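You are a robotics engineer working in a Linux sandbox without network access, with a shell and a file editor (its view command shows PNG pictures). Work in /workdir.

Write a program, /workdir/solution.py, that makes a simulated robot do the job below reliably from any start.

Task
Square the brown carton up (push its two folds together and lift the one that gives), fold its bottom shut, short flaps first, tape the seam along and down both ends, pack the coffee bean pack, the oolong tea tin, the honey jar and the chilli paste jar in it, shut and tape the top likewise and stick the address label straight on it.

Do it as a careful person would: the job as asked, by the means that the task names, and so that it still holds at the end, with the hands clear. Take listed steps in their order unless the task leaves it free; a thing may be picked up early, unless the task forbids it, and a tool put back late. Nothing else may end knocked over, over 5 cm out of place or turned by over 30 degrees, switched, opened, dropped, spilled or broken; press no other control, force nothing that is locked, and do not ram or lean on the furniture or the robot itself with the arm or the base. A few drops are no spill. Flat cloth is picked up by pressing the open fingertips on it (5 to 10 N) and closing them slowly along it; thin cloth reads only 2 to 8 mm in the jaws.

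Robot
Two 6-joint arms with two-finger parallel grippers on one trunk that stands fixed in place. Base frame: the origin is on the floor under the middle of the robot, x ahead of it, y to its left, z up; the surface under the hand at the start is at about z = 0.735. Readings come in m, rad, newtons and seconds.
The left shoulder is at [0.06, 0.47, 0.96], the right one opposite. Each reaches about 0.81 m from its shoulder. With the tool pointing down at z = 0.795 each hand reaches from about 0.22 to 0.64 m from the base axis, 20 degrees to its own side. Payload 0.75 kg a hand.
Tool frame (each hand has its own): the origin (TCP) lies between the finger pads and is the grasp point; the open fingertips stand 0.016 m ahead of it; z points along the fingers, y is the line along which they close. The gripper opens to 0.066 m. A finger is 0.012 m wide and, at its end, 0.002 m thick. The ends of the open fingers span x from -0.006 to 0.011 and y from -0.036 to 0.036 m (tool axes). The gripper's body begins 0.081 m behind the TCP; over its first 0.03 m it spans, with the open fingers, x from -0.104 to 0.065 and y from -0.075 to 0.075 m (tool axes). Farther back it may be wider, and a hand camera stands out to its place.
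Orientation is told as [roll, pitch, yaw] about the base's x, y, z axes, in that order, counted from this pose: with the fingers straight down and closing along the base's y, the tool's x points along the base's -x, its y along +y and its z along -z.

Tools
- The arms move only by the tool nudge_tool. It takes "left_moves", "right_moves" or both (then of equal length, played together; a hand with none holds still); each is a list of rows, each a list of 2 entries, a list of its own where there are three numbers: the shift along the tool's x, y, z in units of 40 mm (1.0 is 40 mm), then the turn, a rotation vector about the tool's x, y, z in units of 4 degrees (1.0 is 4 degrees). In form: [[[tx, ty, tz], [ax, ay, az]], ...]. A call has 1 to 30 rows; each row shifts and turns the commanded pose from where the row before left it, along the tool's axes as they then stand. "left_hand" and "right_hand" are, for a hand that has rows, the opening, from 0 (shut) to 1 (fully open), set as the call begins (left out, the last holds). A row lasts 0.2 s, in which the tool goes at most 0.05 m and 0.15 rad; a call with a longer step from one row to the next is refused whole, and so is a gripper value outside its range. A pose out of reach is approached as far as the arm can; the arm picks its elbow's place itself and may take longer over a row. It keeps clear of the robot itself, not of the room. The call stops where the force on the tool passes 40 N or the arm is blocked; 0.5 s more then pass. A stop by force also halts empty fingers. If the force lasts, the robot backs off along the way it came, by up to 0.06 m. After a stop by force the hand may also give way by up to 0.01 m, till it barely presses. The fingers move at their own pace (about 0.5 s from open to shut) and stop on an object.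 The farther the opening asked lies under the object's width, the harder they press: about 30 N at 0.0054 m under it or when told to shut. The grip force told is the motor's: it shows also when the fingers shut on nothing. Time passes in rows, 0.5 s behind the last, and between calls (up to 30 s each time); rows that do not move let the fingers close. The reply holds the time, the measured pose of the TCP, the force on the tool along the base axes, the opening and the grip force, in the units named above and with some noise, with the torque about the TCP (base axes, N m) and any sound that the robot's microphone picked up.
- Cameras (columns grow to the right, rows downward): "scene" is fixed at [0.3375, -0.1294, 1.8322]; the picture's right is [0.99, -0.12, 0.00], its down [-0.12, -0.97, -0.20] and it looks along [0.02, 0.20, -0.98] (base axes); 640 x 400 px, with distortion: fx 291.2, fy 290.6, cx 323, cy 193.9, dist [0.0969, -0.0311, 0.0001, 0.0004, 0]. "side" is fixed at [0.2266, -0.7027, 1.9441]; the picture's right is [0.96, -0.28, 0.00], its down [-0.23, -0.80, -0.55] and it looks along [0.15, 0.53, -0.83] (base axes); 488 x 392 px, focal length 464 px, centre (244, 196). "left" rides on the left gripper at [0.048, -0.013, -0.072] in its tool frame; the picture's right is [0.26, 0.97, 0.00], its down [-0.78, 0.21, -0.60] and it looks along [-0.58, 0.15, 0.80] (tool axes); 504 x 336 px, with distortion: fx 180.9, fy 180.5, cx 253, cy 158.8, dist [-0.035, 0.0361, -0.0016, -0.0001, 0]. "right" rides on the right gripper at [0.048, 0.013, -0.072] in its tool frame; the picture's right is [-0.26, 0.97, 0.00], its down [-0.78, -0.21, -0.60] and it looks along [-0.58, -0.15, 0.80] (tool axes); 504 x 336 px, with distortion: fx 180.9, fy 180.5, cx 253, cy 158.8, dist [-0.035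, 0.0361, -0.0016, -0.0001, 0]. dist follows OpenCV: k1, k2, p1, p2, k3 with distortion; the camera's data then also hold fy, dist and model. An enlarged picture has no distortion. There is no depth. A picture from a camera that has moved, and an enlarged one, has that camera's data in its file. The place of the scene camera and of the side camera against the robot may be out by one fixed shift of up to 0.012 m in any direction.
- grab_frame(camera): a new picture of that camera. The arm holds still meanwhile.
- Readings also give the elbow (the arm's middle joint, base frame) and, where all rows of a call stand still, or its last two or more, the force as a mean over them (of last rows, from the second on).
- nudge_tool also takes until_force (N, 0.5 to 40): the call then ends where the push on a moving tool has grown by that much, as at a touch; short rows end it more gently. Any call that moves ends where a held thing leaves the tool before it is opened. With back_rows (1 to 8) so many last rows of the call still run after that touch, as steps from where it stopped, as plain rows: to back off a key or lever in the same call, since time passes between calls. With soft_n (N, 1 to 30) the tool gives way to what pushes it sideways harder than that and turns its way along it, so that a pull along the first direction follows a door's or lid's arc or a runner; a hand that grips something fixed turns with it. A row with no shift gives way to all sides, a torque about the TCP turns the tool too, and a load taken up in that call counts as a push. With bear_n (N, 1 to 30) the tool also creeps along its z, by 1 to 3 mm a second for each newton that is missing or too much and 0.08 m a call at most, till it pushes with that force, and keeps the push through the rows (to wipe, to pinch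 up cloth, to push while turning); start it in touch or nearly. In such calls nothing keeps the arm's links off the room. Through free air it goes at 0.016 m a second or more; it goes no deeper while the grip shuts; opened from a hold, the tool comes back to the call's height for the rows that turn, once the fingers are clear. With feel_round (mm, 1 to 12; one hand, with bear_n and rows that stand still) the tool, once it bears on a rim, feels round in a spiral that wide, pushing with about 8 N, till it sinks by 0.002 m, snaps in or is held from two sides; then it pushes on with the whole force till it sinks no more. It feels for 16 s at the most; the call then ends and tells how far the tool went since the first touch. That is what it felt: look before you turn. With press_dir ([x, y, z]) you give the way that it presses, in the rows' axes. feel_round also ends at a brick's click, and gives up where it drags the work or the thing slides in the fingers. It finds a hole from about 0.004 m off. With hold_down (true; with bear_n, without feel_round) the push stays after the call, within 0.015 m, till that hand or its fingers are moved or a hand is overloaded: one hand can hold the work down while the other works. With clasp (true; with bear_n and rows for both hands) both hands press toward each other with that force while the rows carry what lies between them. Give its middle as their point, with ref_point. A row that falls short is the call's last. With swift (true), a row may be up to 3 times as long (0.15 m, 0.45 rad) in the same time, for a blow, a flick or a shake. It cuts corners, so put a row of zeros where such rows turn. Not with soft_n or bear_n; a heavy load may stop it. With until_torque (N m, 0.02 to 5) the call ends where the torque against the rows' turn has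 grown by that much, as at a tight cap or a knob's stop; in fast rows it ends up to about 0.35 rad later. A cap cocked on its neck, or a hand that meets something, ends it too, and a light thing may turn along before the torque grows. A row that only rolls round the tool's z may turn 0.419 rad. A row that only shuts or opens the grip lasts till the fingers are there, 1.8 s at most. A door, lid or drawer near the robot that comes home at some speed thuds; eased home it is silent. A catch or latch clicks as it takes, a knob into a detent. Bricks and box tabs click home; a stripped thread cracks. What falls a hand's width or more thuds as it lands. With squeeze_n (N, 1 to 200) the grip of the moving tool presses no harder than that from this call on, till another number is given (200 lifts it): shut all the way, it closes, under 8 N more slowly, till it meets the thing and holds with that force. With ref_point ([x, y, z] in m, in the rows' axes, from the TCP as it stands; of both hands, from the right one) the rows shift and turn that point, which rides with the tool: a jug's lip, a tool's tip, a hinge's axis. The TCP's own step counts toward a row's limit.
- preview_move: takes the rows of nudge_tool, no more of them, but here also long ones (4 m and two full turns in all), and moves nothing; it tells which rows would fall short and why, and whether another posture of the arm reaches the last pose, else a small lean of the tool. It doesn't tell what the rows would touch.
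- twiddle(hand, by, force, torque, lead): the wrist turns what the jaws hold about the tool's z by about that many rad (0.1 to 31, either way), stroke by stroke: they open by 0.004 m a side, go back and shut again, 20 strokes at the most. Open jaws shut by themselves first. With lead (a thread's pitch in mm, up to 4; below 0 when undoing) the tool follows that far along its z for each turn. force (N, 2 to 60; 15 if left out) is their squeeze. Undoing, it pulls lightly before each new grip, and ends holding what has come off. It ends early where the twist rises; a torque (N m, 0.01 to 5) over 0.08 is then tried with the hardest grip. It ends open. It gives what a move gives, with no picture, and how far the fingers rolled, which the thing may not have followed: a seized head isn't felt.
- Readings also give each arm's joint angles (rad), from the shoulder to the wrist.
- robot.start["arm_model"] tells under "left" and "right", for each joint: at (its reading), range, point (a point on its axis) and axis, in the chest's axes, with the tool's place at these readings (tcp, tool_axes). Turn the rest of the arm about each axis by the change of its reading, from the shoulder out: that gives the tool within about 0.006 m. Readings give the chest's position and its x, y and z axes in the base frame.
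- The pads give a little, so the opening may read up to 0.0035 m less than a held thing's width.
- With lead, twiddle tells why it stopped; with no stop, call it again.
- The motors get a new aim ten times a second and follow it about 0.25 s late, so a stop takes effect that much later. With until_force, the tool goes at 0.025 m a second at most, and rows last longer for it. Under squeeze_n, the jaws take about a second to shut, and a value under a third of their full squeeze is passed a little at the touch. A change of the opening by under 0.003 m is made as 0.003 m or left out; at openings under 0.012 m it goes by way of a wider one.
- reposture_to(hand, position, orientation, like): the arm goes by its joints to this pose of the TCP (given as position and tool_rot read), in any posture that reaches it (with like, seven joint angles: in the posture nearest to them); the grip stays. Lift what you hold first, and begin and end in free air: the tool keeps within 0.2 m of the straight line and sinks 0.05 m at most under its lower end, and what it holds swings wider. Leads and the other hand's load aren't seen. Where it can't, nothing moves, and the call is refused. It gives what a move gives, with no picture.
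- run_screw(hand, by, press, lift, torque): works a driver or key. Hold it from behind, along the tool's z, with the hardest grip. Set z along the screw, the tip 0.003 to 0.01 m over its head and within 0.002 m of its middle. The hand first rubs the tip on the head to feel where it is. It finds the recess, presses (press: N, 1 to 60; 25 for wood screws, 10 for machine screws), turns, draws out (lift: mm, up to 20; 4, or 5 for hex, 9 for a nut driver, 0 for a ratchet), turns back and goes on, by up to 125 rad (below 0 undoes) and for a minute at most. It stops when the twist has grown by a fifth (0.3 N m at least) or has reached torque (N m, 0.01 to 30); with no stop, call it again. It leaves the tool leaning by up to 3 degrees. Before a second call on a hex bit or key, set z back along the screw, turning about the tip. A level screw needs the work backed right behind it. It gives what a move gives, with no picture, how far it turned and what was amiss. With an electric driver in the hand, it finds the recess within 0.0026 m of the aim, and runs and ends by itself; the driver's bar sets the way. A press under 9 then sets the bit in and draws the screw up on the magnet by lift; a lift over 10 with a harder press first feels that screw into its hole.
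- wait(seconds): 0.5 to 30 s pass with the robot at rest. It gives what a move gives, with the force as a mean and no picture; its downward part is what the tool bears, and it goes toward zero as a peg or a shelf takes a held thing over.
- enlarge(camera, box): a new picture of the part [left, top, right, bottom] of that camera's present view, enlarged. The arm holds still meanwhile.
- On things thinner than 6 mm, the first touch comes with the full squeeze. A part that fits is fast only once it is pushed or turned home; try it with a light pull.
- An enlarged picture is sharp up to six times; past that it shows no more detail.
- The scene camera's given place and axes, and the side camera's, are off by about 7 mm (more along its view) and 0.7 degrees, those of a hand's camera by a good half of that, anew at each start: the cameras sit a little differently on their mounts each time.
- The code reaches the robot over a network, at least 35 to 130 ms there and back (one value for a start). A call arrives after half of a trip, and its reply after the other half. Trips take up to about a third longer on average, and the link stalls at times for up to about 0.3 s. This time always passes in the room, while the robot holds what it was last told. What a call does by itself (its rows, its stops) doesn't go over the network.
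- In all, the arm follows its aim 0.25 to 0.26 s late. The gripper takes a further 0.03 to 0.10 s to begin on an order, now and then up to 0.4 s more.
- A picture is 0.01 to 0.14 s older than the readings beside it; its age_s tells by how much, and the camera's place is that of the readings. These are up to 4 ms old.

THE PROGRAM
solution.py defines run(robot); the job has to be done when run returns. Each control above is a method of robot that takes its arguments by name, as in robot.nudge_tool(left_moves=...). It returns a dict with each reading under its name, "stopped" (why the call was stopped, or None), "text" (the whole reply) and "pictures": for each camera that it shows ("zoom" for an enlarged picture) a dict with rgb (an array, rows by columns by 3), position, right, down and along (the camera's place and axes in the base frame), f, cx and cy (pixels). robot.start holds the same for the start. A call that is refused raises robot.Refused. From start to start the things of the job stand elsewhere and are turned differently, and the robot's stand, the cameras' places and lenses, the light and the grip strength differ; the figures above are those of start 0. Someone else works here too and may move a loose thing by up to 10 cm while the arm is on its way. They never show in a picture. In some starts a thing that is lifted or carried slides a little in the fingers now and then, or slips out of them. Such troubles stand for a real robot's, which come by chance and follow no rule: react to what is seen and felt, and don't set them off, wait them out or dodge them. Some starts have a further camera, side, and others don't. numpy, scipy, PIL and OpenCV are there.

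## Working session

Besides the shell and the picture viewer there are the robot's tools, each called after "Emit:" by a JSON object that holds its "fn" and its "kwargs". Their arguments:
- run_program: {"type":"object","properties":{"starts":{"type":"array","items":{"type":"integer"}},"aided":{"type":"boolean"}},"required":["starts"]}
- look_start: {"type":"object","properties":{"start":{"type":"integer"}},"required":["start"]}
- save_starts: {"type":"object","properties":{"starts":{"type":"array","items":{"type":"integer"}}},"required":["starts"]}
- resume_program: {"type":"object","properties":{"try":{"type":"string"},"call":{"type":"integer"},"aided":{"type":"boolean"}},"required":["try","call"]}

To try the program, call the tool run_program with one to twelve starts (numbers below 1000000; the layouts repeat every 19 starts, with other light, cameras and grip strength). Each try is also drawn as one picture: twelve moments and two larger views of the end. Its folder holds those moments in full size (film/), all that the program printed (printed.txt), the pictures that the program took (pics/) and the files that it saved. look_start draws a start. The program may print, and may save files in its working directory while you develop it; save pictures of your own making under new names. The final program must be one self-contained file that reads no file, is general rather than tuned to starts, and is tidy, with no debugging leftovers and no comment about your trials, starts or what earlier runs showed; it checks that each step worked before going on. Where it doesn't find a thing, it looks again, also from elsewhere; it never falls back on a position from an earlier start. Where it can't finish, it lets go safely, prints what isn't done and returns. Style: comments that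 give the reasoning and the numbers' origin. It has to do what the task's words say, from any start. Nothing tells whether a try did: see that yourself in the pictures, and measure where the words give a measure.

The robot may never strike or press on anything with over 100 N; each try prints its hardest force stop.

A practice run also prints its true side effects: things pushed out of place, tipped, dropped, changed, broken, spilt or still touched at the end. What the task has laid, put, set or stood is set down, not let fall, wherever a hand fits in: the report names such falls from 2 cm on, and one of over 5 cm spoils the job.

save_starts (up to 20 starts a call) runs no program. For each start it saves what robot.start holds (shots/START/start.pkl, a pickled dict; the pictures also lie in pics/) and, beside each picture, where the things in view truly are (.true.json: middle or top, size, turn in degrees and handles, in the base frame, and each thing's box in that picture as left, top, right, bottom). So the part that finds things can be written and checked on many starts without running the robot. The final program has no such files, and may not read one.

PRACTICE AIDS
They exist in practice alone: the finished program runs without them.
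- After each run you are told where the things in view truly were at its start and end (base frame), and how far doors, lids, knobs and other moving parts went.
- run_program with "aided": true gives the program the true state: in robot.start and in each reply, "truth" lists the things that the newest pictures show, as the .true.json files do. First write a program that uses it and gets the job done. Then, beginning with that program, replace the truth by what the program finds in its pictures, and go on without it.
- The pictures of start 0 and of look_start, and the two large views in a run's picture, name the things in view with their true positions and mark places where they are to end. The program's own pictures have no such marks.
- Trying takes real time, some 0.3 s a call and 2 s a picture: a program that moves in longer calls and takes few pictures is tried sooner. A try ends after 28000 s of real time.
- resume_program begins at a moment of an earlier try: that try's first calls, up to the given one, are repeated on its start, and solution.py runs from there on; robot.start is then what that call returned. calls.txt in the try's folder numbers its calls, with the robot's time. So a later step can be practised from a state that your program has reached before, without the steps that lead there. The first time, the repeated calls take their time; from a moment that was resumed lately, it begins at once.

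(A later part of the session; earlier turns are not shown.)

```bash
cd /workdir; cat src/a_math.py | head -60; cat src/b_rig.py
```

```text
from functools import partial
from itertools import product
from typing import NamedTuple

import cv2
import numpy as np
from scipy.optimize import least_squares
from scipy.spatial.transform import Rotation

# ------------------------------------------------------------------ geometry
# A pose is a pair (position, rotation matrix); the matrix's columns are the frame's axes in the base frame.

X, Y, Z = np.eye(3)
DEG = np.pi / 180
TABLE = 0.735                       # height of the table top, as the task gives it
DOWN = np.diag([-1.0, 1.0, -1.0])   # the tool's axes at roll = pitch = yaw = 0
BASE = np.zeros(3), np.eye(3)


class Trouble(Exception):
    """A step cannot go on; the text says why."""


class Stop(Trouble):
    """The robot has stopped a move."""


class Slip(Trouble):
    """A thing has left the fingers."""


def vec(*values):
    return np.array(values, float)


def norm(v):
    return float(np.linalg.norm(v))


def unit(v):
    return np.asarray(v, float) / norm(v)


def rot_x(a):
    c, s = np.cos(a), np.sin(a)
    return np.array([[1, 0, 0], [0, c, -s], [0, s, c]])


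def rot_y(a):
    c, s = np.cos(a), np.sin(a)
    return np.array([[c, 0, s], [0, 1, 0], [-s, 0, c]])


def rot_z(a):
    c, s = np.cos(a), np.sin(a)
    return np.array([[c, -s, 0], [s, c, 0], [0, 0, 1]])


def rot(v):
    """Rotation matrix of a rotation vector."""


# -------------------------------------------------------------------- motion

# The soft joints come to rest short of their command: by their friction, against the way they last moved, and by
# their sag. Both are added to the command beforehand. The figures are command minus reading in free moves; at the
# shoulder they grow with the lever (m) on which the arm's weight hangs.
FRICTION = vec(0.15, 0.5, 0.4, 0.1, 0.2, 0.1) * DEG
SAG = vec(0, 0, 0.2, 0, 0, 0) * DEG
FRICTION_PER_LEVER = vec(0, 1.4, 0, 0, 0, 0) * DEG
SAG_PER_LEVER = vec(0, 2.2, 0, 0, 0, 0) * DEG
STIFFNESS = vec(170, 140, 240, 52, 140, 13)     # N m/rad: the motors' torque over command minus reading
MAX_OPENING = 0.066
POINT = vec(0, 0, TIP)

# For planning, a hand is a set of balls [x, y, z, radius] in tool axes, after the task's figures and the hand cameras'
# pictures: one finger (counted from its pad), then the rail, the two camera housings, the motor and the wrist.
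FINGER_BALLS = np.array([[0, 0.002, 0.012, 0.005], [0, 0.004, 0, 0.008], [0, 0.009, -0.02, 0.014],
                         [0, 0.014, -0.045, 0.02], [0, 0.016, -0.065, 0.022]])
HAND_BALLS = np.array([[0, y, -0.088, 0.026] for y in (-0.054, -0.018, 0.018, 0.054)] + [
    [0.05, 0, -0.08, 0.022], [-0.045, 0, -0.115, 0.025], [-0.082, 0, -0.125, 0.032],
    [0, 0, -0.125, 0.04], [0, 0, -0.165, 0.036], [0, 0, -0.2, 0.04]])
NO_BALLS = np.zeros((0, 4))


def hand_balls(opening):
    finger = FINGER_BALLS + vec(0, opening / 2, 0, 0)
    return np.r_[finger, finger * vec(1, -1, 1, 1), HAND_BALLS]


def balls_at(pose, balls):
    return np.c_[pose[0] + balls[:, :3] @ pose[1].T, balls[:, 3]]


def ball_gap(a, b):
    return float((np.linalg.norm(a[:, None, :3] - b[None, :, :3], axis=2) - a[:, None, 3] - b[None, :, 3]).min())


class Room:
    """The things to keep clear of, by name. Each is a list of boxes: (pose, half sizes, radius of the upright edges)."""

    def __init__(self):
        self.things = {}
        self.put("table", BASE, (vec(0.6, 0, TABLE - 0.2), vec(0.8, 1.5, 0.2)))
        self.put("platform", BASE, (vec(-0.08, 0, 0.8), vec(0.258, 0.7, 0.088)))      # the plate that bears the arms
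        self.put("mast", BASE, (vec(-0.2, 0, 1.2), vec(0.1, 0.2, 0.5)))

    def put(self, name, pose, *boxes):
        """Each box is (centre, half sizes) or (centre, half sizes, radius) in the frame of the pose."""
        self.things[name] = [((place(pose, centre), pose[1]), half, sum(radius)) for centre, half, *radius in boxes]

    def remove(self, *names):
        for name in names:
            self.things.pop(name, None)

    def gaps(self, balls, skip=()):
        """For balls of any array shape: the distance of each from the nearest thing."""
        out = np.inf
        for name, boxes in self.things.items():
            for (centre, axes), half, radius in boxes if name not in skip else ():
                d = np.abs((balls[..., :3] - centre) @ axes) - half + vec(radius, radius, 0)
                beside = np.linalg.norm(np.maximum(d[..., :2], 0), axis=-1) + np.minimum(d[..., :2].max(-1), 0) - radius
                inside = np.minimum(np.maximum(beside, d[..., 2]), 0)
                out = np.minimum(out, np.hypot(np.maximum(beside, 0), np.maximum(d[..., 2], 0)) + inside)
        return out - balls[..., 3]

    def corners(self, *names):
        return [placed(pose, block(0, half)) for name in names for pose, half, _ in self.things.get(name, ())]


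class Arm:
    """What is known of one arm. True joint angles are the readings plus `offset`."""

    def __init__(self, hand, reading):
        self.hand = hand
        self.offset = np.zeros(6)
        self.base = np.zeros(3)         # by how much the shoulder stands off its given place
        self.trim = np.zeros((6, 2))    # for each joint: the bias and the friction that it shows beyond the figures
        self.doubt = np.tile(np.diag([0.4 * DEG, 0.15 * DEG]) ** 2, (6, 1, 1))     # and their covariance
        self.load = NO_BALLS            # what the hand carries
        self.way_in = [reading]         # its goals since it last went through free air
        self.restart(reading)

    def restart(self, reading):
        """At the start and after a stop the robot's commanded pose is the measured one."""
        self.goal = reading             # the joint readings that are aimed at
        self.command = forward(self.hand, reading)      # copy of the robot's commanded pose, from which its rows count
        self.way = np.zeros(6)          # -1..1 for each joint: the side of its friction that it leans on
        self.doubt[:, 0, 0] += (0.3 * DEG) ** 2

    def aim(self, q):
        """Makes q the goal and returns the pose to command for it."""
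        self.way = np.clip(self.way + np.clip((q - self.goal) / (0.06 * DEG), -1, 1), -1, 1)
        self.doubt[:, 0, 0] += (0.07 * DEG) ** 2 * np.abs(q - self.goal).max() / DEG / 3
        self.goal = q
        elbow, wrist, (tcp, _) = links(self.hand, q)
        lever = (0.5 * elbow + 0.5 * wrist + 0.25 * tcp - 1.25 * SHOULDER[self.hand]) @ rot_z(SIGN[self.hand] * q[0])[:, 0]
        friction = FRICTION + FRICTION_PER_LEVER * lever + self.trim[:, 1]
        return forward(self.hand, q + friction * self.way - SAG - SAG_PER_LEVER * lever + self.trim[:, 0])

    def learn(self, reading, before):
        """A Kalman step on the trim, from the joints that were sliding in a free move or fell short of their goal."""
        for j, miss in enumerate(np.clip(self.goal - reading, -1.5 * DEG, 1.5 * DEG)):
            way = self.way[j]
            if abs(way) == 1 and (miss * way > 0 or (reading[j] - before[j]) * way > 0.2 * DEG):
                seen = self.doubt[j] @ vec(1, way)
                gain = seen / (seen @ vec(1, way) + (0.12 * DEG) ** 2)
                self.trim[j] += gain * miss
                self.doubt[j] += np.diag([(0.08 * DEG) ** 2, 0]) - np.outer(gain, seen)

    def tool(self, q):
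        """The true pose of the tool at the joint readings q."""
        return shifted(forward(self.hand, q + self.offset), self.base)

    def postures(self, pose):
        return [q - self.offset for q in postures(self.hand, shifted(pose, -self.base))]

    def solve(self, pose, near):
        """Joint readings for a true pose, in the posture nearest to `near`; None if there is none."""
        return min(self.postures(pose), key=lambda q: np.abs(q - near).sum(), default=None)

    def track(self, poses, start):
        """Joint readings along closely spaced poses; None where the arm cannot follow them without a jump."""
        out = []
        for pose in poses:
            q = self.solve(pose, start)
            if q is None or slack(q) < 0.04 or np.abs(q - start).max() > 0.7:
                return None
            out.append(q)
            start = q
        return out

    @staticmethod
    def sweep(start, end):
        """Closely spaced joint readings from start to end, each joint turning its own way.

        Rows tell only the tool's pose, which does not fix the forearm's roll while the wrist is straight. So that roll
        waits there, the hand's roll standing in for it, and the straight wrist itself is stepped over in one row."""
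        track = np.linspace(start, end, 400)
        share = np.cumsum(np.clip(np.abs(track[:, 4]) - 0.1, 0.001, 0.4))
        late = start[3] + (end[3] - start[3]) * (share - share[0]) / (share[-1] - share[0]) - track[:, 3]
        track += np.outer(late, vec(0, 0, 0, 1, 0, -1))
        kept = [start]
        for q in track[np.abs(track[:, 4]) > 0.045]:
            if np.abs(q - kept[-1]).max() > 0.085 or abs(q[4]) < 0.05 < abs(kept[-1][4]) or q[4] * kept[-1][4] < 0:
                kept.append(q)
        return np.array(kept[1:] + [end])

    def balls(self, q, opening):
        """Hand, load and forearm at the joint readings q."""
        elbow, wrist, tool = links(self.hand, q + self.offset)
        forearm = [[*(wrist + (elbow - wrist) * t), 0.04] for t in (0.2, 0.4, 0.6, 0.8, 1.0)]
        return np.r_[balls_at(tool, np.r_[hand_balls(opening), self.load]), forearm] + [*self.base, 0]


class Rig:
    """Moves both arms in true coordinates and keeps the newest readings."""

    def __init__(self, robot):
        self.robot = robot
        self.room = Room()
        self.reading = robot.start
        self.arms = {hand: Arm(hand, self.joints(hand)) for hand in HANDS}
        self.before = {hand: self.joints(hand) for hand in HANDS}      # the joints before the last call
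        self.trail = []                 # while something is held: the goals of the hands that hold it, since the grasp
        self.held = 0.0                 # and its width
        self.heard = ""                 # what the microphone has picked up

    def joints(self, hand):
        """The joint readings, made to agree with the TCP's position, which is read five times as finely."""
        q = np.delete(vec(*self.reading[hand + "_joint angles"]), 2)
        near = [p for p in postures(hand, (vec(*self.reading[hand + "_position"]), forward(hand, q)[1]))
                if np.abs(p - q).max() < 2 * DEG]
        return near[0] if near else q

    def pose(self, hand):
        """Where the tool truly is."""
        return self.arms[hand].tool(self.joints(hand))

    def goal(self, hand):
        """Where the tool was last sent."""
        return self.arms[hand].tool(self.arms[hand].goal)

    def width(self, hand):
        return self.reading[hand + "_width"]

    def force(self, hand):
        return vec(*self.reading[hand + "_ft_force"])

    def send(self, commands, opening=None, **options):
        """Plays commanded poses as rows, 30 to a call. Returns False if the robot stopped or fell short."""
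        commands = self.sample(commands, 0.048, 0.145, {hand: self.arms[hand].command for hand in commands})
        count = len(next(iter(commands.values())))
        for first in range(0, count, 30):
            call = dict(options)
            for hand, poses in commands.items():
                arm, rows = self.arms[hand], []
                for pose in poses[first:first + 30]:
                    shift, turn = compose(invert(arm.command), pose)
                    rows.append([(shift / 0.04).tolist(), (rotvec(turn) / (4 * DEG)).tolist()])
                    arm.command = pose
                call[hand + "_moves"] = rows
                if opening and hand in opening:
                    call[hand + "_hand"] = float(np.clip(opening[hand] / MAX_OPENING, 0, 1))
            self.before.update({hand: self.joints(hand) for hand in commands})
            self.reading = self.robot.nudge_tool(**call)
            log_move(self, commands)  # DEV
            self.heard += " ".join(line for line in self.reading["text"].splitlines() if line.startswith("heard"))
            if self.reading["stopped"] or "out of reach" in self.reading["text"]:
                for hand in commands:
                    self.arms[hand].restart(self.joints(hand))
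                if "left the tool" in str(self.reading["stopped"]):
                    raise Slip("a thing has slipped out of the fingers")
                return False
        return True

    def follow(self, tracks, opening=None, **options):
        """Plays tracks of joint readings."""
        if self.trail and set(self.trail[0]) <= set(tracks):
            self.trail += [dict(zip(self.trail[0], goals)) for goals in zip(*(tracks[hand] for hand in self.trail[0]))]
        for hand, track in tracks.items():
            self.arms[hand].way_in += list(track)
        return self.send({hand: [self.arms[hand].aim(q) for q in track] for hand, track in tracks.items()},
                         opening, **options)

    def sample(self, routes, step, turn, starts=None):
        """Cuts routes (lists of poses, equally long for both hands) into steps that the hands take together."""
        out = {hand: [starts[hand] if starts else self.goal(hand)] for hand in routes}
        for i in range(len(next(iter(routes.values())))):
            legs = {hand: (out[hand][-1], route[i]) for hand, route in routes.items()}
            n = int(np.ceil(max(max(norm(b[0] - a[0]) / step, norm(rotvec(a[1].T @ b[1])) / turn, 0.5)
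                                for a, b in legs.values())))
            for hand, (a, b) in legs.items():
                out[hand] += [between(a, b, (k + 1) / n) for k in range(n)]
        return {hand: poses[1:] for hand, poses in out.items()}

    def plan(self, hand, route, roll=None):
        """The track of joint readings along a route, or None. Of two wrist postures with slack, the nearer is taken.

        With `roll`, the track has to begin with the forearm's roll within a good quarter turn of that."""
        arm = self.arms[hand]
        poses = route[:1] + self.sample({hand: route[1:]}, 0.03, 0.15, {hand: route[0]})[hand]
        tracks = [arm.track(poses, q) for q in arm.postures(route[0]) if roll is None or abs(q[3] - roll) < 1.75]
        return max((t for t in tracks if t), default=None,
                   key=lambda t: min(0.3, *map(slack, t)) - 0.02 * np.abs(t[0] - arm.goal).sum())

    def move(self, routes, step=0.025, turn=0.11, opening=None, **options):
        """Takes one or both tools in straight lines through the given poses; step and turn are per 0.2 s row."""
        routes = {hand: route if isinstance(route, list) else [route] for hand, route in routes.items()}
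        tracks = {}
        for hand, poses in self.sample(routes, step, turn).items():
            tracks[hand] = self.arms[hand].track(poses, self.arms[hand].goal)
            if tracks[hand] is None:
                raise Trouble(f"the {hand} arm cannot reach along the way it needs")
        if not self.follow(tracks, opening, **options):
            raise Stop("a hand has met something")

    def swivel(self, shifts):
        """Makes small level shifts with the first joint alone: the tools slide sideways too, but keep their height."""
        tracks = {}
        for hand, shift in shifts.items():
            per_radian = SIGN[hand] * np.cross(Z, self.goal(hand)[0] - SHOULDER[hand]) @ unit(shift)
            tracks[hand] = [self.arms[hand].goal + np.eye(6)[0] * t * norm(shift) / per_radian for t in (0.25, 0.5, 0.75, 1)]
        return self.follow(tracks)

    def pressing(self, hand, pose, force):
        """The pose to aim at so that the fingertips, which are held at `pose`, push with that force."""
        q = self.arms[hand].solve(pose, self.arms[hand].goal)
        if q is None:
            return pose
        tips = np.array([place(forward(hand, q + change), POINT) for change in np.eye(7, 6) * 1e-4])
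        levers = (tips[:6] - tips[6]) / 1e-4
        return shifted(pose, levers @ force / STIFFNESS @ levers)

    def miss(self, hand, point=POINT):
        """From where that point of the tool was sent to where it is."""
        return place(self.pose(hand), point) - place(self.goal(hand), point)

    def settle(self, *hands, point=POINT, within=0.0015, rounds=4):
        """In free air: learns from what is left between goal and reading, and works it off at that point of the tool.

        A hand that still misses by 4 mm leans on something. What it has learnt is then dropped, and False returned."""
        trims = {hand: self.arms[hand].trim.copy() for hand in hands}
        for left in range(rounds, -1, -1):
            tracks = {}
            for hand in hands:
                arm, q = self.arms[hand], self.joints(hand)
                arm.learn(q, self.before[hand])
                self.before[hand] = q
                if left and (np.abs(self.miss(hand, point)) > within).any():
                    miss = arm.goal - q
                    arm.way = np.where(np.abs(miss) > 0.07 * DEG, np.sign(miss), 0.5 * arm.way)
                    tracks[hand] = [arm.goal] * 2
            if not tracks or not self.follow(tracks):
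                break
            hands = tuple(tracks)
        held = [hand for hand in trims if norm(self.miss(hand, point)) > 0.004]
        for hand in held:
            self.arms[hand].trim = trims[hand]
        return not held

    def grip(self, opening, rows=3, **options):
        """Sets the openings (m) while the arms stand still."""
        return self.send({hand: [self.arms[hand].command] * rows for hand in opening}, opening, **options)

    def take(self, hands, width, squeeze=200):
        """Shuts hands on a thing of that width. The pads give by 3.5 mm; shut on nothing, they read 0."""
        self.grip({hand: 0 for hand in hands}, 3 if squeeze == 200 else 6, squeeze_n=squeeze)
        self.trail, self.held = [{hand: self.arms[hand].goal for hand in hands}], width
        self.check_hold()

    def holds(self, hand):
        return max(self.held - 0.006, min(self.held, 0.001)) <= self.width(hand) < self.held + 0.005

    def check_hold(self):
        if not all(map(self.holds, self.trail[0])):
            raise Slip("the fingers do not hold what they should")

    def release(self, opening):
        hands, self.trail = self.trail[0], []
        self.grip({hand: opening for hand in hands}, squeeze_n=200)

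    def retrace(self):
        """Takes what is held back the way it came, to where it was picked up."""
        trail, hands = self.trail, self.trail[0]
        here = np.argmin([sum(np.abs(goals[hand] - self.arms[hand].goal).sum() for hand in hands) for goals in trail])
        self.follow({hand: [goals[hand] for goals in trail[here::-1]] for hand in hands})

    def back_out(self):
        """Takes empty hands out from among the things by the way they came in, till they have 25 mm of room."""
        tracks = {}
        for hand, arm in self.arms.items():
            off = np.abs(np.array(arm.way_in) - arm.goal).sum(1)
            way = arm.way_in[np.argmax(off < off.min() + 0.02)::-1]
            count = np.argmax(np.r_[self.gaps(hand, way, HANDS)[:-1] > 0.025, True])
            if count:
                tracks[hand] = way[:count + 1]
        if tracks:
            rows = max(map(len, tracks.values()))
            self.follow({hand: track + track[-1:] * (rows - len(track)) for hand, track in tracks.items()})
        for arm in self.arms.values():
            arm.way_in = [arm.goal]

    def swing(self, hand, q, point=None):
        """Goes evenly by the joints to the joint readings q: unlike a straight move, this can pass the straight wrist.

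        With a `point` of the tool, the first three joints bend the way so that this point goes in a flat arc."""
        arm = self.arms[hand]
        for bend in (0.12, 0.25, 0.4):
            track = list(arm.sweep(arm.goal, q))
            if point is not None:
                line = np.linspace(place(arm.tool(arm.goal), point), place(arm.tool(q), point), len(track) + 1)[1:]
                for p, target, t in zip(track, line, np.linspace(0, np.pi, len(track) + 1)[1:]):
                    target = target + Z * 0.025 * np.sin(t)
                    p[:3] = least_squares(lambda x: place(arm.tool(np.r_[x, p[3:]]), point) - target, p[:3]).x
            if self.joints(hand)[4] * q[4] < 0:
                # Rows tell only the tool's pose, not which way the wrist is to bend. A short move by the joints does.
                before = [p for p in track if p[4] * q[4] < 0 and abs(p[4]) > bend]
                across, *track = [p for p in track if p[4] * q[4] > 0 and abs(p[4]) > bend] + [q, q]
                if before and not self.follow({hand: before}) and self.reading["stopped"]:
                    break
                self.reposture(hand, across)
            if self.joints(hand)[4] * q[4] > 0 and self.follow({hand: track}) and np.abs(self.joints(hand) - q).max() < 0.3:
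                return
            if self.reading["stopped"]:
                break
            arm.goal = self.joints(hand)
        raise Stop(f"the {hand} arm does not get into the posture it needs")

    def reposture(self, hand, q):
        arm = self.arms[hand]
        pose = arm.aim(q)
        try:
            self.reading = self.robot.reposture_to(
                hand=hand, position=pose[0].tolist(), like=np.insert(q, 2, 0.0).tolist(),
                orientation=Rotation.from_matrix(pose[1] @ DOWN).as_euler("xyz").tolist())
        except self.robot.Refused:
            P("   !! REFUSED reposture", hand, q, self.joints(hand), sys.exc_info()[1])  # DEV
            return
        log_move(self, [hand], 'reposture' if np.abs(self.joints(hand) - q).max() > .15 else None)  # DEV
        arm.command = pose
        if self.reading["stopped"]:
            arm.restart(self.joints(hand))
            raise Stop(f"the {hand} arm has met something")

    # ------------------------------------------------------------ planning

    def gaps(self, hand, track, skip=(), opening=None):
        """For each posture of a track: how far the arm is from the room's things and, unless skipped, the other arm."""
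        opening = self.width(hand) if opening is None else opening
        balls = np.array([self.arms[hand].balls(q, opening) for q in track])
        gaps = self.room.gaps(balls, skip).min(axis=1)
        other = other_hand(hand)
        if other not in skip:
            there = self.arms[other].balls(self.arms[other].goal, self.width(other))
            gaps = np.minimum(gaps, [ball_gap(b, there) for b in balls])
        return gaps

    def arm_balls(self, hand, q=None):
        """Balls that cover a whole arm and its load in a picture."""
        arm = self.arms[hand]
        q = self.joints(hand) if q is None else q
        elbow, wrist, _ = links(hand, q + arm.offset)
        limbs = np.r_[np.linspace(wrist, elbow, 9), np.linspace(elbow, SHOULDER[hand], 9)]
        return np.r_[arm.balls(q, self.width(hand)), np.c_[limbs, [0.045] * 18]] + vec(0, 0, 0, 0.006)

    def withdraw(self, hand):
        """Draws a hand straight out from among the things, till it has 25 mm of room, by the way with the most room."""
        arm, pose = self.arms[hand], self.goal(hand)
        if self.gaps(hand, [arm.goal])[0] > 0.025:
            return
        back, out = -pose[1][:, 2], Y * SIDE[hand]
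        best = -np.inf, None
        for way, rows in product((Z, back, Z + back, Z + out, Z + back + out, Z - X), (2, 4, 6, 8)):
            track = arm.track([shifted(pose, unit(way) * 0.016 * (row + 1)) for row in range(rows)], arm.goal)
            if track:
                lack = np.minimum(self.gaps(hand, track) - 0.03, 0)
                best = max(best, (lack.sum() + 8 * lack[-1] - 0.0005 * rows, track), key=lambda pair: pair[0])
        if best[1]:
            self.follow({hand: best[1]})

    def merit(self, hand, route, skip=(), opening=None, roll=None):
        """(merit, track) of a route. 1 is 0.22 rad of slack and 12 mm of room or more; under 0 it does not work."""
        track = self.plan(hand, route, roll)
        if track is None:
            return -9.0, None
        return min(min(map(slack, track)) / 0.22, self.gaps(hand, track, skip, opening).min() / 0.012, 1.0), track

    def best(self, options, routes_of, skip=(), opening=None, enough=1.0):
        """(merit, choice) of the first option whose routes ({hand: poses}) are good enough, else of the best one.

        The choice is the option with its routes and tracks; None if even the best comes over 5 mm into a thing."""
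        best = -0.4, None
        for option in options:
            routes, tracks, worst = routes_of(option), {}, 1.0
            for hand, route in routes.items():
                if worst > best[0]:
                    merit, tracks[hand] = self.merit(hand, route, tuple(skip) + tuple(routes), opening)
                    worst = min(worst, merit)
            if worst > best[0]:
                best = worst, (option, routes, tracks)
            if worst >= enough:
                break
        return best

    def choose(self, options, routes_of, what, skip=(), opening=None):
        best = self.best(options, routes_of, skip, opening)
        log_choice(what, best)  # DEV
        if best[1] is None:
            raise Trouble(f"there is no room or reach to {what}")
        return best[1]

    def travel(self, hand, q, skip=()):
        """Takes a hand through free air to the joint readings q: straight if it can, else by the joints and round."""
        arm = self.arms[hand]
        start, end = self.goal(hand), arm.tool(q)
        ends = self.gaps(hand, [arm.goal, q], skip)

        def margin(track):
            # 30 mm of room are wanted, less near an end that has less itself.
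            at = np.array([arm.tool(p)[0] for p in track])
            wanted = np.minimum(0.03, np.minimum(ends[0] + 0.3 * np.linalg.norm(at - start[0], axis=1),
                                                 ends[1] + 0.3 * np.linalg.norm(at - end[0], axis=1)))
            return (self.gaps(hand, track, skip) - wanted).min()

        line = arm.track(self.sample({hand: [end]}, 0.035, 0.12)[hand], arm.goal)
        if line and np.abs(line[-1] - q).max() < 0.01 and min(map(slack, line)) > min(0.2, slack(q), slack(arm.goal)) - 0.02 \
                and margin(line) > -0.004:
            if self.follow({hand: line}):
                return
            if self.reading["stopped"]:
                raise Stop(f"the {hand} arm has met something")
        best = -0.02, None
        for stops in self.detours(hand, q):
            legs = zip([arm.goal] + stops, stops)
            value = margin([p for a, b in legs for p in arm.sweep(a, b)])
            if value > best[0]:
                best = value, stops
            if value > -0.004:
                break
        if best[1] is None:
            raise Trouble(f"the {hand} arm finds no free way")
        for stop in best[1]:
            self.swing(hand, stop)

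    def detours(self, hand, q):
        """Lists of stops that end at q, the short ones first: none, then over the start, over the end and over both."""
        arm = self.arms[hand]

        def over(p):
            pose = arm.tool(p)
            home = unit((SHOULDER[hand] - pose[0]) * vec(1, 1, 0))
            found = [arm.solve(shifted(pose, Z * up + home * back), p)
                     for up, back in ((0.08, 0), (0.08, 0.08), (0.16, 0.05), (0.16, 0.15), (0.25, 0.05), (0.25, 0.15), (0.04, 0.2))]
            return [f for f in found if f is not None and slack(f) > 0.04]

        first, last = over(arm.goal), over(q)
        ways = [[q]] + [[p, q] for p in first + last] + [[a, b, q] for a in first for b in last]
        return sorted(ways, key=lambda way: len(way) + np.abs(np.diff([arm.goal] + way, axis=0))[:, :3].sum())

    def enter(self, options, routes_of, what, skip=(), opening=None):
        """Chooses among routes and takes the hands to their first poses; returns the option and its routes."""
        option, routes, tracks = self.choose(options, routes_of, what, skip, opening)
        for hand in routes:
            self.withdraw(hand)
            self.arms[hand].way_in = [self.arms[hand].goal]
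        if opening is not None and any(abs(self.width(hand) - opening) > 0.004 for hand in routes):
            self.grip({hand: opening for hand in routes}, rows=1)
        for hand, track in tracks.items():
            self.travel(hand, track[0])
            self.arms[hand].way_in = [track[0]]
        return option, routes
```

```bash
cd /workdir; sed -n 60,200p src/a_math.py; cat src/c3_eyes.py; cat src/c4_carton.py
```

```text
    """Rotation matrix of a rotation vector."""
    return cv2.Rodrigues(np.asarray(v, float))[0]


def rotvec(m):
    return Rotation.from_matrix(m).as_rotvec()


def wrap(a, period=2 * np.pi):
    return (a + period / 2) % period - period / 2


def heading(v):
    return float(np.arctan2(v[1], v[0]))


def axes_zy(z, y):
    """Tool axes with the fingers along z and closing as nearly along y as that allows."""
    z = unit(z)
    y = unit(y - z * (y @ z))
    return np.c_[np.cross(y, z), y, z]


def axes_zx(z, x):
    """Tool axes with the fingers along z and the camera's side as nearly toward x as that allows."""
    return axes_zy(z, np.cross(z, x))


def compose(a, b):
    return a[0] + a[1] @ b[0], a[1] @ b[1]


def place(pose, point):
    """Where a point that is given in a pose's frame lies."""
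    return pose[0] + pose[1] @ point


def posed(axes, point, at):
    """The pose with these axes that has its own `point` at the place `at`."""
    return at - axes @ point, axes


def invert(a):
    return -a[1].T @ a[0], a[1].T


def between(a, b, t):
    return a[0] + (b[0] - a[0]) * t, a[1] @ rot(rotvec(a[1].T @ b[1]) * t)


def shifted(pose, d):
    return pose[0] + d, pose[1]


def as_pose(six):
    return six[:3], rot(six[3:6])


def apart(a, b):
    """Distance and angle between two poses."""
    return norm(a[0] - b[0]), norm(rotvec(a[1].T @ b[1]))


def nudged(pose, change):
    """A pose that is shifted on the table by change[:2] and turned there by change[2]."""
    return pose[0] + vec(*change[:2], 0), rot_z(change[2]) @ pose[1]


def placed(pose, points):
    return pose[0] + points @ pose[1].T


def directions(vectors):
    return vectors / np.linalg.norm(vectors, axis=-1, keepdims=True)


def block(centre, half):
    """The corners of a box."""
    return centre + np.array(list(product((-1, 1), repeat=3))) * half


def circle(centre, radius, count=24):
    """Points on a level circle."""
    angles = np.arange(count) * 2 * np.pi / count
    return centre + radius * np.c_[np.cos(angles), np.sin(angles), 0 * angles]


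# ---------------------------------------------------------------- kinematics
# Link lengths, shoulder places and joint ranges are those of robot.start["arm_model"]. Its third joint is fixed and
# left out, and the left arm's yaw and roll joints count the other way round.

HANDS = ("left", "right")
SIDE = {"left": 1, "right": -1}
SIGN = {"left": -1, "right": 1}
SHOULDER = {"left": vec(0.06, 0.47, 0.96), "right": vec(0.06, -0.47, 0.96)}
UPPER_ARM, UPPER_ARM_CRANK = np.hypot(0.3, 0.06), np.arctan2(0.06, 0.3)
FOREARM, WRIST_TO_TCP = 0.3, 0.2
JOINT_LOW = vec(-3.054, -1.815, 0.035, -3.054, -1.832, -3.054)
JOINT_HIGH = vec(3.054, 1.221, 3.106, 3.054, 2.199, 3.054)
FLANGE = np.array([[0, 0, 1.0], [0, 1, 0], [-1, 0, 0]])
TIP = 0.016                         # the fingertips stand this far ahead of the TCP


def other_hand(hand):
    return "right" if hand == "left" else "left"


def links(hand, q):
    """Elbow, wrist centre and tool pose at the joint angles q."""
    s = SIGN[hand]
    base = rot_z(s * q[0])
    elbow = SHOULDER[hand] + base @ vec(np.sin(q[1] + UPPER_ARM_CRANK), 0, np.cos(q[1] + UPPER_ARM_CRANK)) * UPPER_ARM
    fore = base @ rot_y(q[1] + q[2] - np.pi / 2)
    wrist = elbow + fore[:, 0] * FOREARM
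    tool = fore @ rot_x(s * q[3]) @ rot_y(q[4]) @ rot_x(s * q[5]) @ FLANGE
    return elbow, wrist, (wrist + tool[:, 2] * WRIST_TO_TCP, tool)


def forward(hand, q):
    return links(hand, q)[2]


def postures(hand, pose):
    """The two elbow-up sets of joint angles that give the pose (wrist bent either way); none if out of reach."""
    s = SIGN[hand]
    w = pose[0] - pose[1][:, 2] * WRIST_TO_TCP - SHOULDER[hand]
    d = norm(w)
    if not 0.05 < d < UPPER_ARM + FOREARM - 1e-4:
        return []
    yaw = heading(w)
    lift = np.arctan2(np.hypot(w[0], w[1]), w[2]) - np.arccos((UPPER_ARM**2 + d * d - FOREARM**2) / (2 * UPPER_ARM * d))
    bend = np.pi - np.arccos((UPPER_ARM**2 + FOREARM**2 - d * d) / (2 * UPPER_ARM * FOREARM))
    m = (rot_z(yaw) @ rot_y(lift + bend - np.pi / 2)).T @ pose[1] @ FLANGE.T
    return [vec(s * yaw, lift - UPPER_ARM_CRANK, bend + UPPER_ARM_CRANK, s * np.arctan2(k * m[1, 0], -k * m[2, 0]),
                k * np.arccos(np.clip(m[0, 0], -1, 1)), s * np.arctan2(k * m[0, 1], k * m[0, 2])) for k in (1, -1)]


def slack(q):
    """How far (rad) a posture is from the joints' ends, the stretched elbow and the straight (singular) wrist."""
    return float(min((q - JOINT_LOW).min(), (JOINT_HIGH - q).min(), q[2] - 0.36, abs(q[4]) - 0.1))


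# -------------------------------------------------------------------- things

LONG, WIDE, HALF_HIGH, CARD, FLAP = 0.1118, 0.0768, 0.051, 0.0035, 0.076
FLAT = vec(0.1255, 0.186, 0.005)
ROLLER, ROLLER_RADIUS = vec(0.1055, -0.0612, 0), 0.012
GUN_HALF, TAPE_HALF = 0.029, 0.024
HUB = circle(Z * GUN_HALF, 0.0365)
HANDLE = block(vec(-0.125, -0.026, 0), vec(0.065, 0.0095, 0.019))
LABEL, LABEL_HEIGHT = vec(0.057, 0.038, 0), 0.81
TRAY = vec(0.093, 0.093, 0.007)
TRAY_FLOOR = TABLE + 0.005
GOODS = {"coffee bean pack": (0.052, 0.036, 0.078, -0.088), "chilli paste jar": (0.052, 0.052, 0.05, -0.041),
         "honey jar": (0.048, 0.048, 0.062, 0.012), "oolong tea tin": (0.05, 0.05, 0.072, 0.073)}


GUN_GRASP = vec(-0.073, -0.026, 0.004), rot_z(np.pi) @ DOWN
# The rims that the hand's camera sees of the held gun: the hub's, and the tape roll's upper and lower one.
GUN_RIMS = np.array([[rot_z(angle * DEG) @ vec(radius, 0, z) for angle in np.linspace(*arc, 24)]
                     for radius, z, arc in ((0.0363, 0.025, (110, 280)), (0.0524, 0.024, (110, 280)), (0.0524, -0.024, (165, 205)))])


def outline(name):
    """Lines round a thing's top, in its own frame."""
    if name == "gun":
        return np.array([circle(Z * 0.025, 0.0363), circle(Z * 0.024, 0.0524)])
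    half, z = (LABEL, 0) if name == "label" else (vec(*GOODS[name][:2], 0) / 2, GOODS[name][2])
    if half[0] == half[1]:
        return circle(Z * z, half[0])[None]
    corners = half * np.array([(1, 1, 0), (-1, 1, 0), (-1, -1, 0), (1, -1, 0)]) + Z * z
    return np.linspace(corners, np.roll(corners, 1, 0), 12, axis=1)[:, 1:-1]


class Colours:
    """Evidence (-1 to 1) for each material in a picture. The tints count from the table's wood, which takes out the
    camera's colour cast; the card is 0.10 less warm than the wood, white and grey 0.27 less warm and 0.3 less yellow."""

    def __init__(self, rgb, wood):
        self.light, self.warm, self.yellow = (tint - own for tint, own in zip(tints(rgb), wood))
        self.clipped = rgb[..., 0] > 250
        self.grey = np.minimum(ramp(-self.warm, 0.1, 0.2), ramp(-self.yellow, 0.1, 0.22))
        self.red = ramp(self.warm - self.yellow, 0.2, 0.6)
        self.white = np.minimum(self.grey, ramp(blur(rgb.min(-1), 0.8) / min(np.exp(wood[0] + 0.5), 255), 0.6, 0.9))
        self.black = np.minimum(self.grey, ramp(-self.light, 0.3, 0.7))
        card = np.minimum(ramp(-self.warm, 0.01, 0.09), ramp(-np.abs(self.yellow), -0.16, -0.08))
        self.card = np.float32(np.where((self.grey > 0) | self.clipped & (card > -0.5), 0, card))


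def wood_tints(plan):
    light, warm, yellow = (tint[plan.shown] for tint in tints(plan.rgb))
    brown = (np.abs(warm - 0.28) < 0.17) & (np.abs(yellow - 0.3) < 0.15)
    return np.median(light[brown]), np.percentile(warm[brown], 65), np.median(yellow[brown])


def outline_step(plan, outline, outward, width=0.0015):
    """A score for shifts and turns of an outline: the mean step in colour across it."""
    log = np.log(blur(plan.rgb, 0.8) + 8)

    def score(pose):
        outer, inner = (sampled(log, plan.pixels(placed(pose, outline + outward * side))) for side in (width, -width))
        return np.sqrt(np.linalg.norm(outer - inner, axis=1)).mean()
    return score


def find_flat(views, wood, near, reach):
    plan = Plan(views, vec(*near[:2], TABLE + FLAT[2]), reach)
    card = Colours(plan.rgb, wood).card
    _, pose = plan.find(card, box_pattern(*FLAT[:2], 0.02), 245, range(-42, 43, 6))
    solid = block(0, FLAT)
    score, pose = polished(pose, lambda p: total(card, plan.cover([placed(p, solid)])), (0.006, 0.006, 0.05))
    return score / max(total(np.abs(card), plan.cover([placed(pose, solid)])), 8000), pose


def find_gun(views, wood, near, reach):
    plan = Plan(views, vec(*near[:2], TABLE + 2 * GUN_HALF), reach)
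    seen = Colours(plan.rgb, wood)
    _, (at, _) = plan.find(seen.red, disc_pattern(0.037, 0.014), 52)
    roller = np.r_[circle(ROLLER + Z * GUN_HALF, ROLLER_RADIUS), circle(ROLLER - Z * GUN_HALF, ROLLER_RADIUS)]

    def score(pose):
        return total(seen.red, plan.cover([placed(pose, HUB), placed(pose, HANDLE)])) + total(seen.black, plan.cover([placed(pose, roller)]))

    pose = max(((at - Z * GUN_HALF, rot_z(yaw * DEG)) for yaw in range(-180, 180, 4)), key=score)
    best, pose = polished(pose, score, (0.002, 0.002, 0.04))
    return best / 7500, pose


def paper(plan, wood):
    """Evidence for white paper, its print closed over."""
    return cv2.morphologyEx(Colours(plan.rgb, wood).white, cv2.MORPH_CLOSE, np.ones((9, 9), np.uint8))


def find_label(views, wood, near, reach):
    plan = Plan(views, vec(*near[:2], LABEL_HEIGHT), reach)
    white = paper(plan, wood)
    score, pose = plan.find(white, box_pattern(*LABEL[:2]), 85, range(-90, 90, 10))
    return score / 2, polished(pose, lambda p: total(white, plan.cover([placed(p, block(0, LABEL))])), (0.002, 0.002, 0.08))[1]


def word_pattern(u, v):
    """The word COFFEE on the pack's top, in mm as it is printed: its strokes against their gaps and the paper round it."""
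    u, v = u * 1000, v * 1000
    off = [np.abs(np.hypot(u + 18.1, v) - 3.1) + 9 * ((u > -17) & (np.abs(v) < 1.5)), np.abs(np.hypot(u + 10.1, v) - 3.2)]
    for stem, arms in ((-4.3, (0, 3.2)), (2.4, (0, 3.2)), (9.2, (-3.2, 0, 3.2)), (16.6, (-3.2, 0, 3.2))):
        off += [np.hypot(u - stem, v - np.clip(v, -3.2, 3.2))] + [np.hypot(u - np.clip(u, stem, stem + 4.4), v - arm) for arm in arms]
    off, line = np.min(off, axis=0), (np.abs(u) < 22) & (np.abs(v) < 4)
    return against(off < 0.6, line & (off > 1.1)) + 0.4 * against(line, (np.abs(u) < 23) & (np.abs(np.abs(v) - 10) < 4))


def find_good(views, wood, near, reach, name):
    width, length, height = GOODS[name][:3]
    plan = Plan(views, vec(*near[:2], TRAY_FLOOR + height), reach)
    seen = Colours(plan.rgb, wood)
    if width == length:
        rough = blur(np.abs(seen.light - blur(seen.light, 2)), 1)
        # The metal lid is pale or brown by what it mirrors, but keeps yellowness - 0.6 warmth between 0.24 and 0.3.
        gold = np.min([ramp(-np.abs(seen.yellow - 0.6 * seen.warm - 0.29), -0.17, -0.08),
                       ramp(-np.abs(seen.warm - 0.04), -0.3, -0.2), ramp(-rough, -0.06, -0.03)], axis=0)
        lid = {"chilli paste jar": seen.red, "honey jar": seen.black, "oolong tea tin": gold}[name]
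        score, pose = plan.find(lid, disc_pattern(width / 2), 36)
        ring = circle(0, 1, 72)
        step = outline_step(plan, ring * width / 2, ring)
        inside = np.r_[ring * (width / 2 - 0.006), ring[::2] * width / 4]
        pose = max((nudged(pose, (x / 1000, y / 1000, 0)) for x, y in product(range(-15, 16), repeat=2)),
                   key=lambda p: step(p) - 3 * sampled(rough, plan.pixels(placed(p, inside))).mean())
    else:
        # The pack has the colour of the wood, so it is known by the word on its top.
        ink = cv2.morphologyEx(np.log(plan.rgb[..., 1] + np.float32(8)), cv2.MORPH_BLACKHAT, np.ones((7, 7), np.uint8))
        score, pose = plan.find(ramp(ink / (cv2.dilate(ink, np.ones((7, 7))) + 0.1), 0.1, 0.6), word_pattern, 32, range(0, 360, 3))
    return score / 2, shifted(pose, -Z * height)


def find_tray(views, wood, near, goods):
    plan = Plan(views, vec(*near[:2], TABLE + 2 * TRAY[2]), (0.25, 0.25))
    seen = Colours(plan.rgb, wood)
    wicker = ramp(blur(np.abs(seen.light - blur(seen.light, 2)), 2), 0.01, 0.06) * (seen.grey < 0) * (1 - plan.cover(goods))
    return shifted(plan.find(wicker, box_pattern(*TRAY[:2]), 150, range(0, 90, 3))[1], -Z * TRAY[2])


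def find_leaflet(table, wood):
    """The foot of the leaflet that leans behind the things: the longest near edge of the largest white patch."""
    seen = Colours(table.rgb, wood)
    white = grown(seen.grey > 0, 3) & (seen.light > -0.45) & (table.grid[..., 0] > 0.56)
    patches = cv2.findContours(np.uint8(white), cv2.RETR_EXTERNAL, cv2.CHAIN_APPROX_SIMPLE)[0]
    patch = max(patches, key=cv2.contourArea, default=None)
    if patch is None or cv2.contourArea(patch) < 8000:
        return None
    corners = np.array([table.grid[row, col] for col, row in cv2.approxPolyDP(cv2.convexHull(patch), 6, True)[:, 0]])
    a, b = max(zip(corners, np.roll(corners, 1, 0)), key=lambda edge: abs(edge[0][1] - edge[1][1]) - 3 * (edge[0][0] + edge[1][0]) / 2)
    return (a + b) / 2, rot_z(wrap(heading(b - a) - np.pi / 2, np.pi))


def find_corner(table, wood):
    """The table's near left corner, where the wood begins beside the darker, redder floor."""
    seen = Colours(table.rgb, wood)
    top = (np.abs(seen.yellow) < 0.12) & (np.abs(seen.warm) < 0.15) & (seen.light > -0.6) & table.shown
    row = np.argmax(top[:, np.abs(table.grid[0, :, 1] - 0.1) < 0.4].mean(1) > 0.5)
    return table.grid[row, np.nonzero(top[row + 10:row + 280].mean(0) > 0.2)[0].max(initial=0)]


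# -------------------------------------------------------------------- carton
# The carton's frame lies in the middle of the hinges of the long flaps that are worked on: z out of that end, y along
# the seam, to the left. A flap is named by the axis that points out of its wall; its angle (degrees) counts inward.

OUTS = (X, -X, Y, -Y)


def hinge(out):
    return out * vec(WIDE, LONG, 0) - Z * 0.005 * abs(out[1])      # the short flaps' hinges lie 5 mm lower


def on_flap(out, angle, r, off=0.005):
    """The point r from a flap's hinge and `off` out of its middle plane."""
    c, s = np.cos(angle * DEG), np.sin(angle * DEG)
    return hinge(out) + (Z * c - out * s) * r + (Z * s + out * c) * off


def with_flap(out, angle, pose):
    """A pose that has turned with a flap by the angle."""
    turn = rot(np.cross(out, Z) * angle * DEG)
    return hinge(out) + turn @ (pose[0] - hinge(out)), turn @ pose[1]


def at_rest(angle):
    """The angle to which a flap springs back: its crease is elastic for 11 degrees, and keeps 0.46 of a wide bend."""
    return np.sign(angle) * np.clip(abs(angle) - 11, 0, 0.46 * abs(angle))


class Carton(NamedTuple):
    top: tuple                  # the pose of its frame
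    skew: float = 0             # by how many degrees the short walls lean, their +x ends to the right
    upper: tuple = (0,) * 4     # the flaps' angles at that end, in the order of OUTS
    lower: tuple = (0,) * 4     # and at the other end
    taped: bool = False         # whether tape covers the upper seam; the long flaps then show as far as its edges

    def panels(self):
        """The four walls, the upper flaps and the lower ones: (pose in the carton's frame, half sizes) of each.

        A panel's x is its normal, its z points away from the carton's middle. The creases lie on the inner faces."""
        walls, upper, lower = [], [], []
        lean = rot_z(-self.skew * DEG)
        for out, up, low in zip(OUTS, self.upper, self.lower):
            axes = (np.eye(3) if out[0] else lean) @ rot_z(heading(out))
            middle = (lean @ out * 0.075 if out[0] else out * 0.11) + axes[:, 0] * CARD / 2 - Z * HALF_HIGH
            length, high = (LONG if out[0] else WIDE) - CARD / 4, HALF_HIGH + hinge(out)[2]
            walls.append(((middle, axes), vec(CARD / 2, length, high)))
            for flaps, angle, sense in ((upper, up, 1), (lower, low, -1)):
                turned = axes * vec(1, sense, sense) @ rot_y(-angle * DEG)
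                half = (FLAP - TAPE_HALF * (self.taped and flaps is upper and out[0] != 0)) / 2
                flaps.append(((middle + Z * sense * high + turned[:, 2] * half, turned), vec(CARD / 2, length - 0.002, half)))
        return walls + upper + lower

    def changed(self, change):
        """The carton shifted by change[:2] (mm), and with change[2:] (degrees) added to heading, skew and upper flaps."""
        skew = self.skew + change[3]
        at, axes = nudged(compose(self.top, (-Z * HALF_HIGH, np.eye(3))), (change[0] / 1000, change[1] / 1000, change[2] * DEG))
        if self.lies():
            at[2] = TABLE + CARD + 0.075 * np.cos(skew * DEG)
        return self._replace(top=posed(axes, -Z * HALF_HIGH, at), skew=skew, upper=tuple(self.upper + np.asarray(change[4:])))

    def boxes(self):
        return [(compose(self.top, pose), half, 0) for pose, half in self.panels()]

    def lies(self):
        return self.top[1][2, 2] < 0.5

    def lid(self):
        """The level frame in the middle of its upper side, and that side's half sizes."""
        if self.lies():
            return compose(self.left_fold(), (vec(0, -0.111 - 0.15 * np.sin(self.skew * DEG), 2 * WIDE), np.eye(3))), vec(HALF_HIGH + FLAP, LONG, 0)
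        return self.top, vec(WIDE + CARD / 2, LONG + CARD / 2, 0)

    def flat(self):
        """Of a flat carton: the frame in its middle."""
        return compose(self.left_fold(), (Z * FLAT[2] - Y * FLAT[1], np.eye(3)))

    def left_fold(self):
        """Of a lying carton: the frame on the table in the middle of its lower left edge."""
        at = place(self.top, vec(0, 0.111 + 0.075 * np.sin(self.skew * DEG), -HALF_HIGH))
        return vec(*at[:2], TABLE), rot_z(heading(self.top[1][:, 1]) - np.pi / 2)


def lying_at(fold, skew):
    """The frame and skew of a carton that lies with its lower left edge there."""
    at = vec(-HALF_HIGH, -0.111 - 0.075 * np.sin(skew * DEG), CARD + 0.075 * np.cos(skew * DEG))
    return {"top": compose(fold, (at, rot_y(-np.pi / 2))), "skew": skew}


def flat_carton(middle):
    return Carton(**lying_at(compose(middle, (Y * FLAT[1] - Z * FLAT[2], np.eye(3))), 88))


class Tracker(Edges):
    """Fits the carton's edges to a picture. Its shaded walls have the wood's colour, but its edges always show."""

    STEPS = np.linspace(-0.875, 0.875, 8)
    # Points on a panel, in its half sizes: along the hinge, the free edge and both sides, then over the face.
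    MARKS = np.array([(0, y, z) for z, y in product((-1, 1), STEPS)] + [(0, y, z) for y, z in product((-1, 1), STEPS)]
                     + [(0, y, z) for y, z in product(STEPS, (-0.7, 0, 0.7))])

    def __init__(self, view, wood):
        super().__init__(view)
        card = blur(Colours(view.rgb, wood).card, 2) * self.open
        self.fine, self.coarse = np.r_[self.fine, [card]], np.r_[self.coarse, [card]]

    def marks(self, carton):
        """The pixels of all panels' points."""
        return self.view.pixels(np.array([placed(pose, self.MARKS * half) for pose, half, _ in carton.boxes()]))

    def model(self, carton):
        """For the points of all panels: their pixels, the layer of evidence that they count in, and their weights."""
        boxes, eye = carton.boxes(), self.view.pose[0]
        points = np.array([placed(pose, self.MARKS * half) for pose, half, _ in boxes])
        pixels, shown = self.view.pixels(points), points[..., 2] > TABLE - 0.003
        for (at, axes), half, _ in boxes:
            own, seer = (points - at) @ axes, (eye - at) @ axes
            crossing = own + (seer - own) * (own[..., :1] / (own[..., :1] - seer[0] + 1e-9))
            shown &= ~((own[..., 0] * np.sign(seer[0]) < -0.003) & (np.abs(crossing[..., 1:]) < half[1:] + 0.001).all(-1))
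        ways, lengths = self.courses(pixels[:, :32].reshape(12, 4, 8, 2))
        # A hinge shows the more the farther its flap is bent, and it is the flap's to count. Two walls share a corner.
        lengths[:, 0] *= np.r_[np.zeros(4), np.minimum(np.abs(np.r_[carton.upper, carton.lower]) / 40, 1)][:, None]
        lengths[:4, 1:] *= vec(0, 0.5, 0.5)[:, None]
        # Card that faces upward has a colour of its own; a level flap counts as much as 150 pixels of edge.
        level = np.array([pose[1][2, 0] ** 2 * half[1] * half[2] * 1500 for pose, half, _ in boxes])
        weights = np.c_[lengths.reshape(12, 32), np.repeat(level[:, None], 24, 1)] * shown
        return pixels, np.c_[ways.reshape(12, 32), np.full((12, 24), self.WAYS)], weights

    def linear(self, carton, layers, count):
        """A score for arrays of small changes to the first `count` of a carton's numbers."""
        pixels, ways, weights = self.model(carton)
        used = weights > 0
        slopes = np.array([(self.marks(carton.changed(change)) - pixels)[used] for change in np.eye(8)[:count]])
        return lambda changes: self.read(layers, pixels[used] + np.tensordot(changes, slopes, 1), ways[used]) @ weights[used]

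    def refined(self, carton, spread, layers):
        change, best = search(self.linear(carton, layers, len(spread)), spread)
        return best, carton.changed(np.r_[change, np.zeros(8 - len(spread))])

    def with_flaps(self, carton, within):
        """The carton with each upper flap at the angle that fits best, up to `within` degrees from its own.

        A flap's edge looks the same at two angles. But a free flap rests between -36 and 54 degrees, and only a short
        one can lie lower, under the long ones. Hinges are left out: a flap that is seen edge on would pass for one."""
        changes, fits = np.arange(-within, within + 1, 4), []
        for change in changes:
            tried = carton.changed(np.r_[0, 0, 0, 0, [change] * 4])
            pixels, ways, weights = self.model(tried)
            beyond = np.abs(np.clip(tried.upper, -36, (54, 54, 90, 90)) - tried.upper)
            fits.append((self.read(self.fine, pixels, ways) * weights)[4:8, 8:].sum(1) - 0.3 * abs(change) - 10 * beyond)
        return carton.changed(np.r_[0, 0, 0, 0, changes[np.argmax(fits, axis=0)]])

    def quality(self, carton):
        """The mean evidence along the carton's edges in sight: 0.16 to 0.4 where it truly is, 0 at a chance place."""
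        pixels, ways, weights = (part[:, :32] for part in self.model(carton))
        in_sight = (self.read(self.open[None], pixels, 0) * weights).sum()
        return float((self.read(self.fine, pixels, ways) * weights).sum() / max(in_sight, weights.sum() / 4))

    def fit(self, guess, reach, turn, skews=(0,), flaps=0):
        """(quality, carton): the best fit up to `reach` mm and `turn` degrees from the guess."""
        shifts = np.array(list(product(range(-reach, reach + 1, 4), repeat=2)))
        found = []
        for yaw, skew in product(range(-turn, turn + 1, 3), skews):
            carton = guess.changed(vec(0, 0, yaw, skew, 0, 0, 0, 0))
            scores = self.linear(carton, self.coarse, 2)(shifts)
            found.append((scores.max(), carton.changed(np.r_[shifts[scores.argmax()], np.zeros(6)])))
        fits = []
        for _, carton in sorted(found, key=lambda pair: -pair[0])[:3]:
            carton = self.refined(carton, (3, 3, 1.5, 3), self.coarse)[1]
            if flaps:
                carton = self.with_flaps(carton, flaps)
            fits.append(self.refined(carton, (1.5, 1.5, 0.7, 1.5) + (2,) * 4 * bool(flaps), self.fine))
        carton = max(fits, key=lambda pair: pair[0])[1]
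        return self.quality(carton), carton
```

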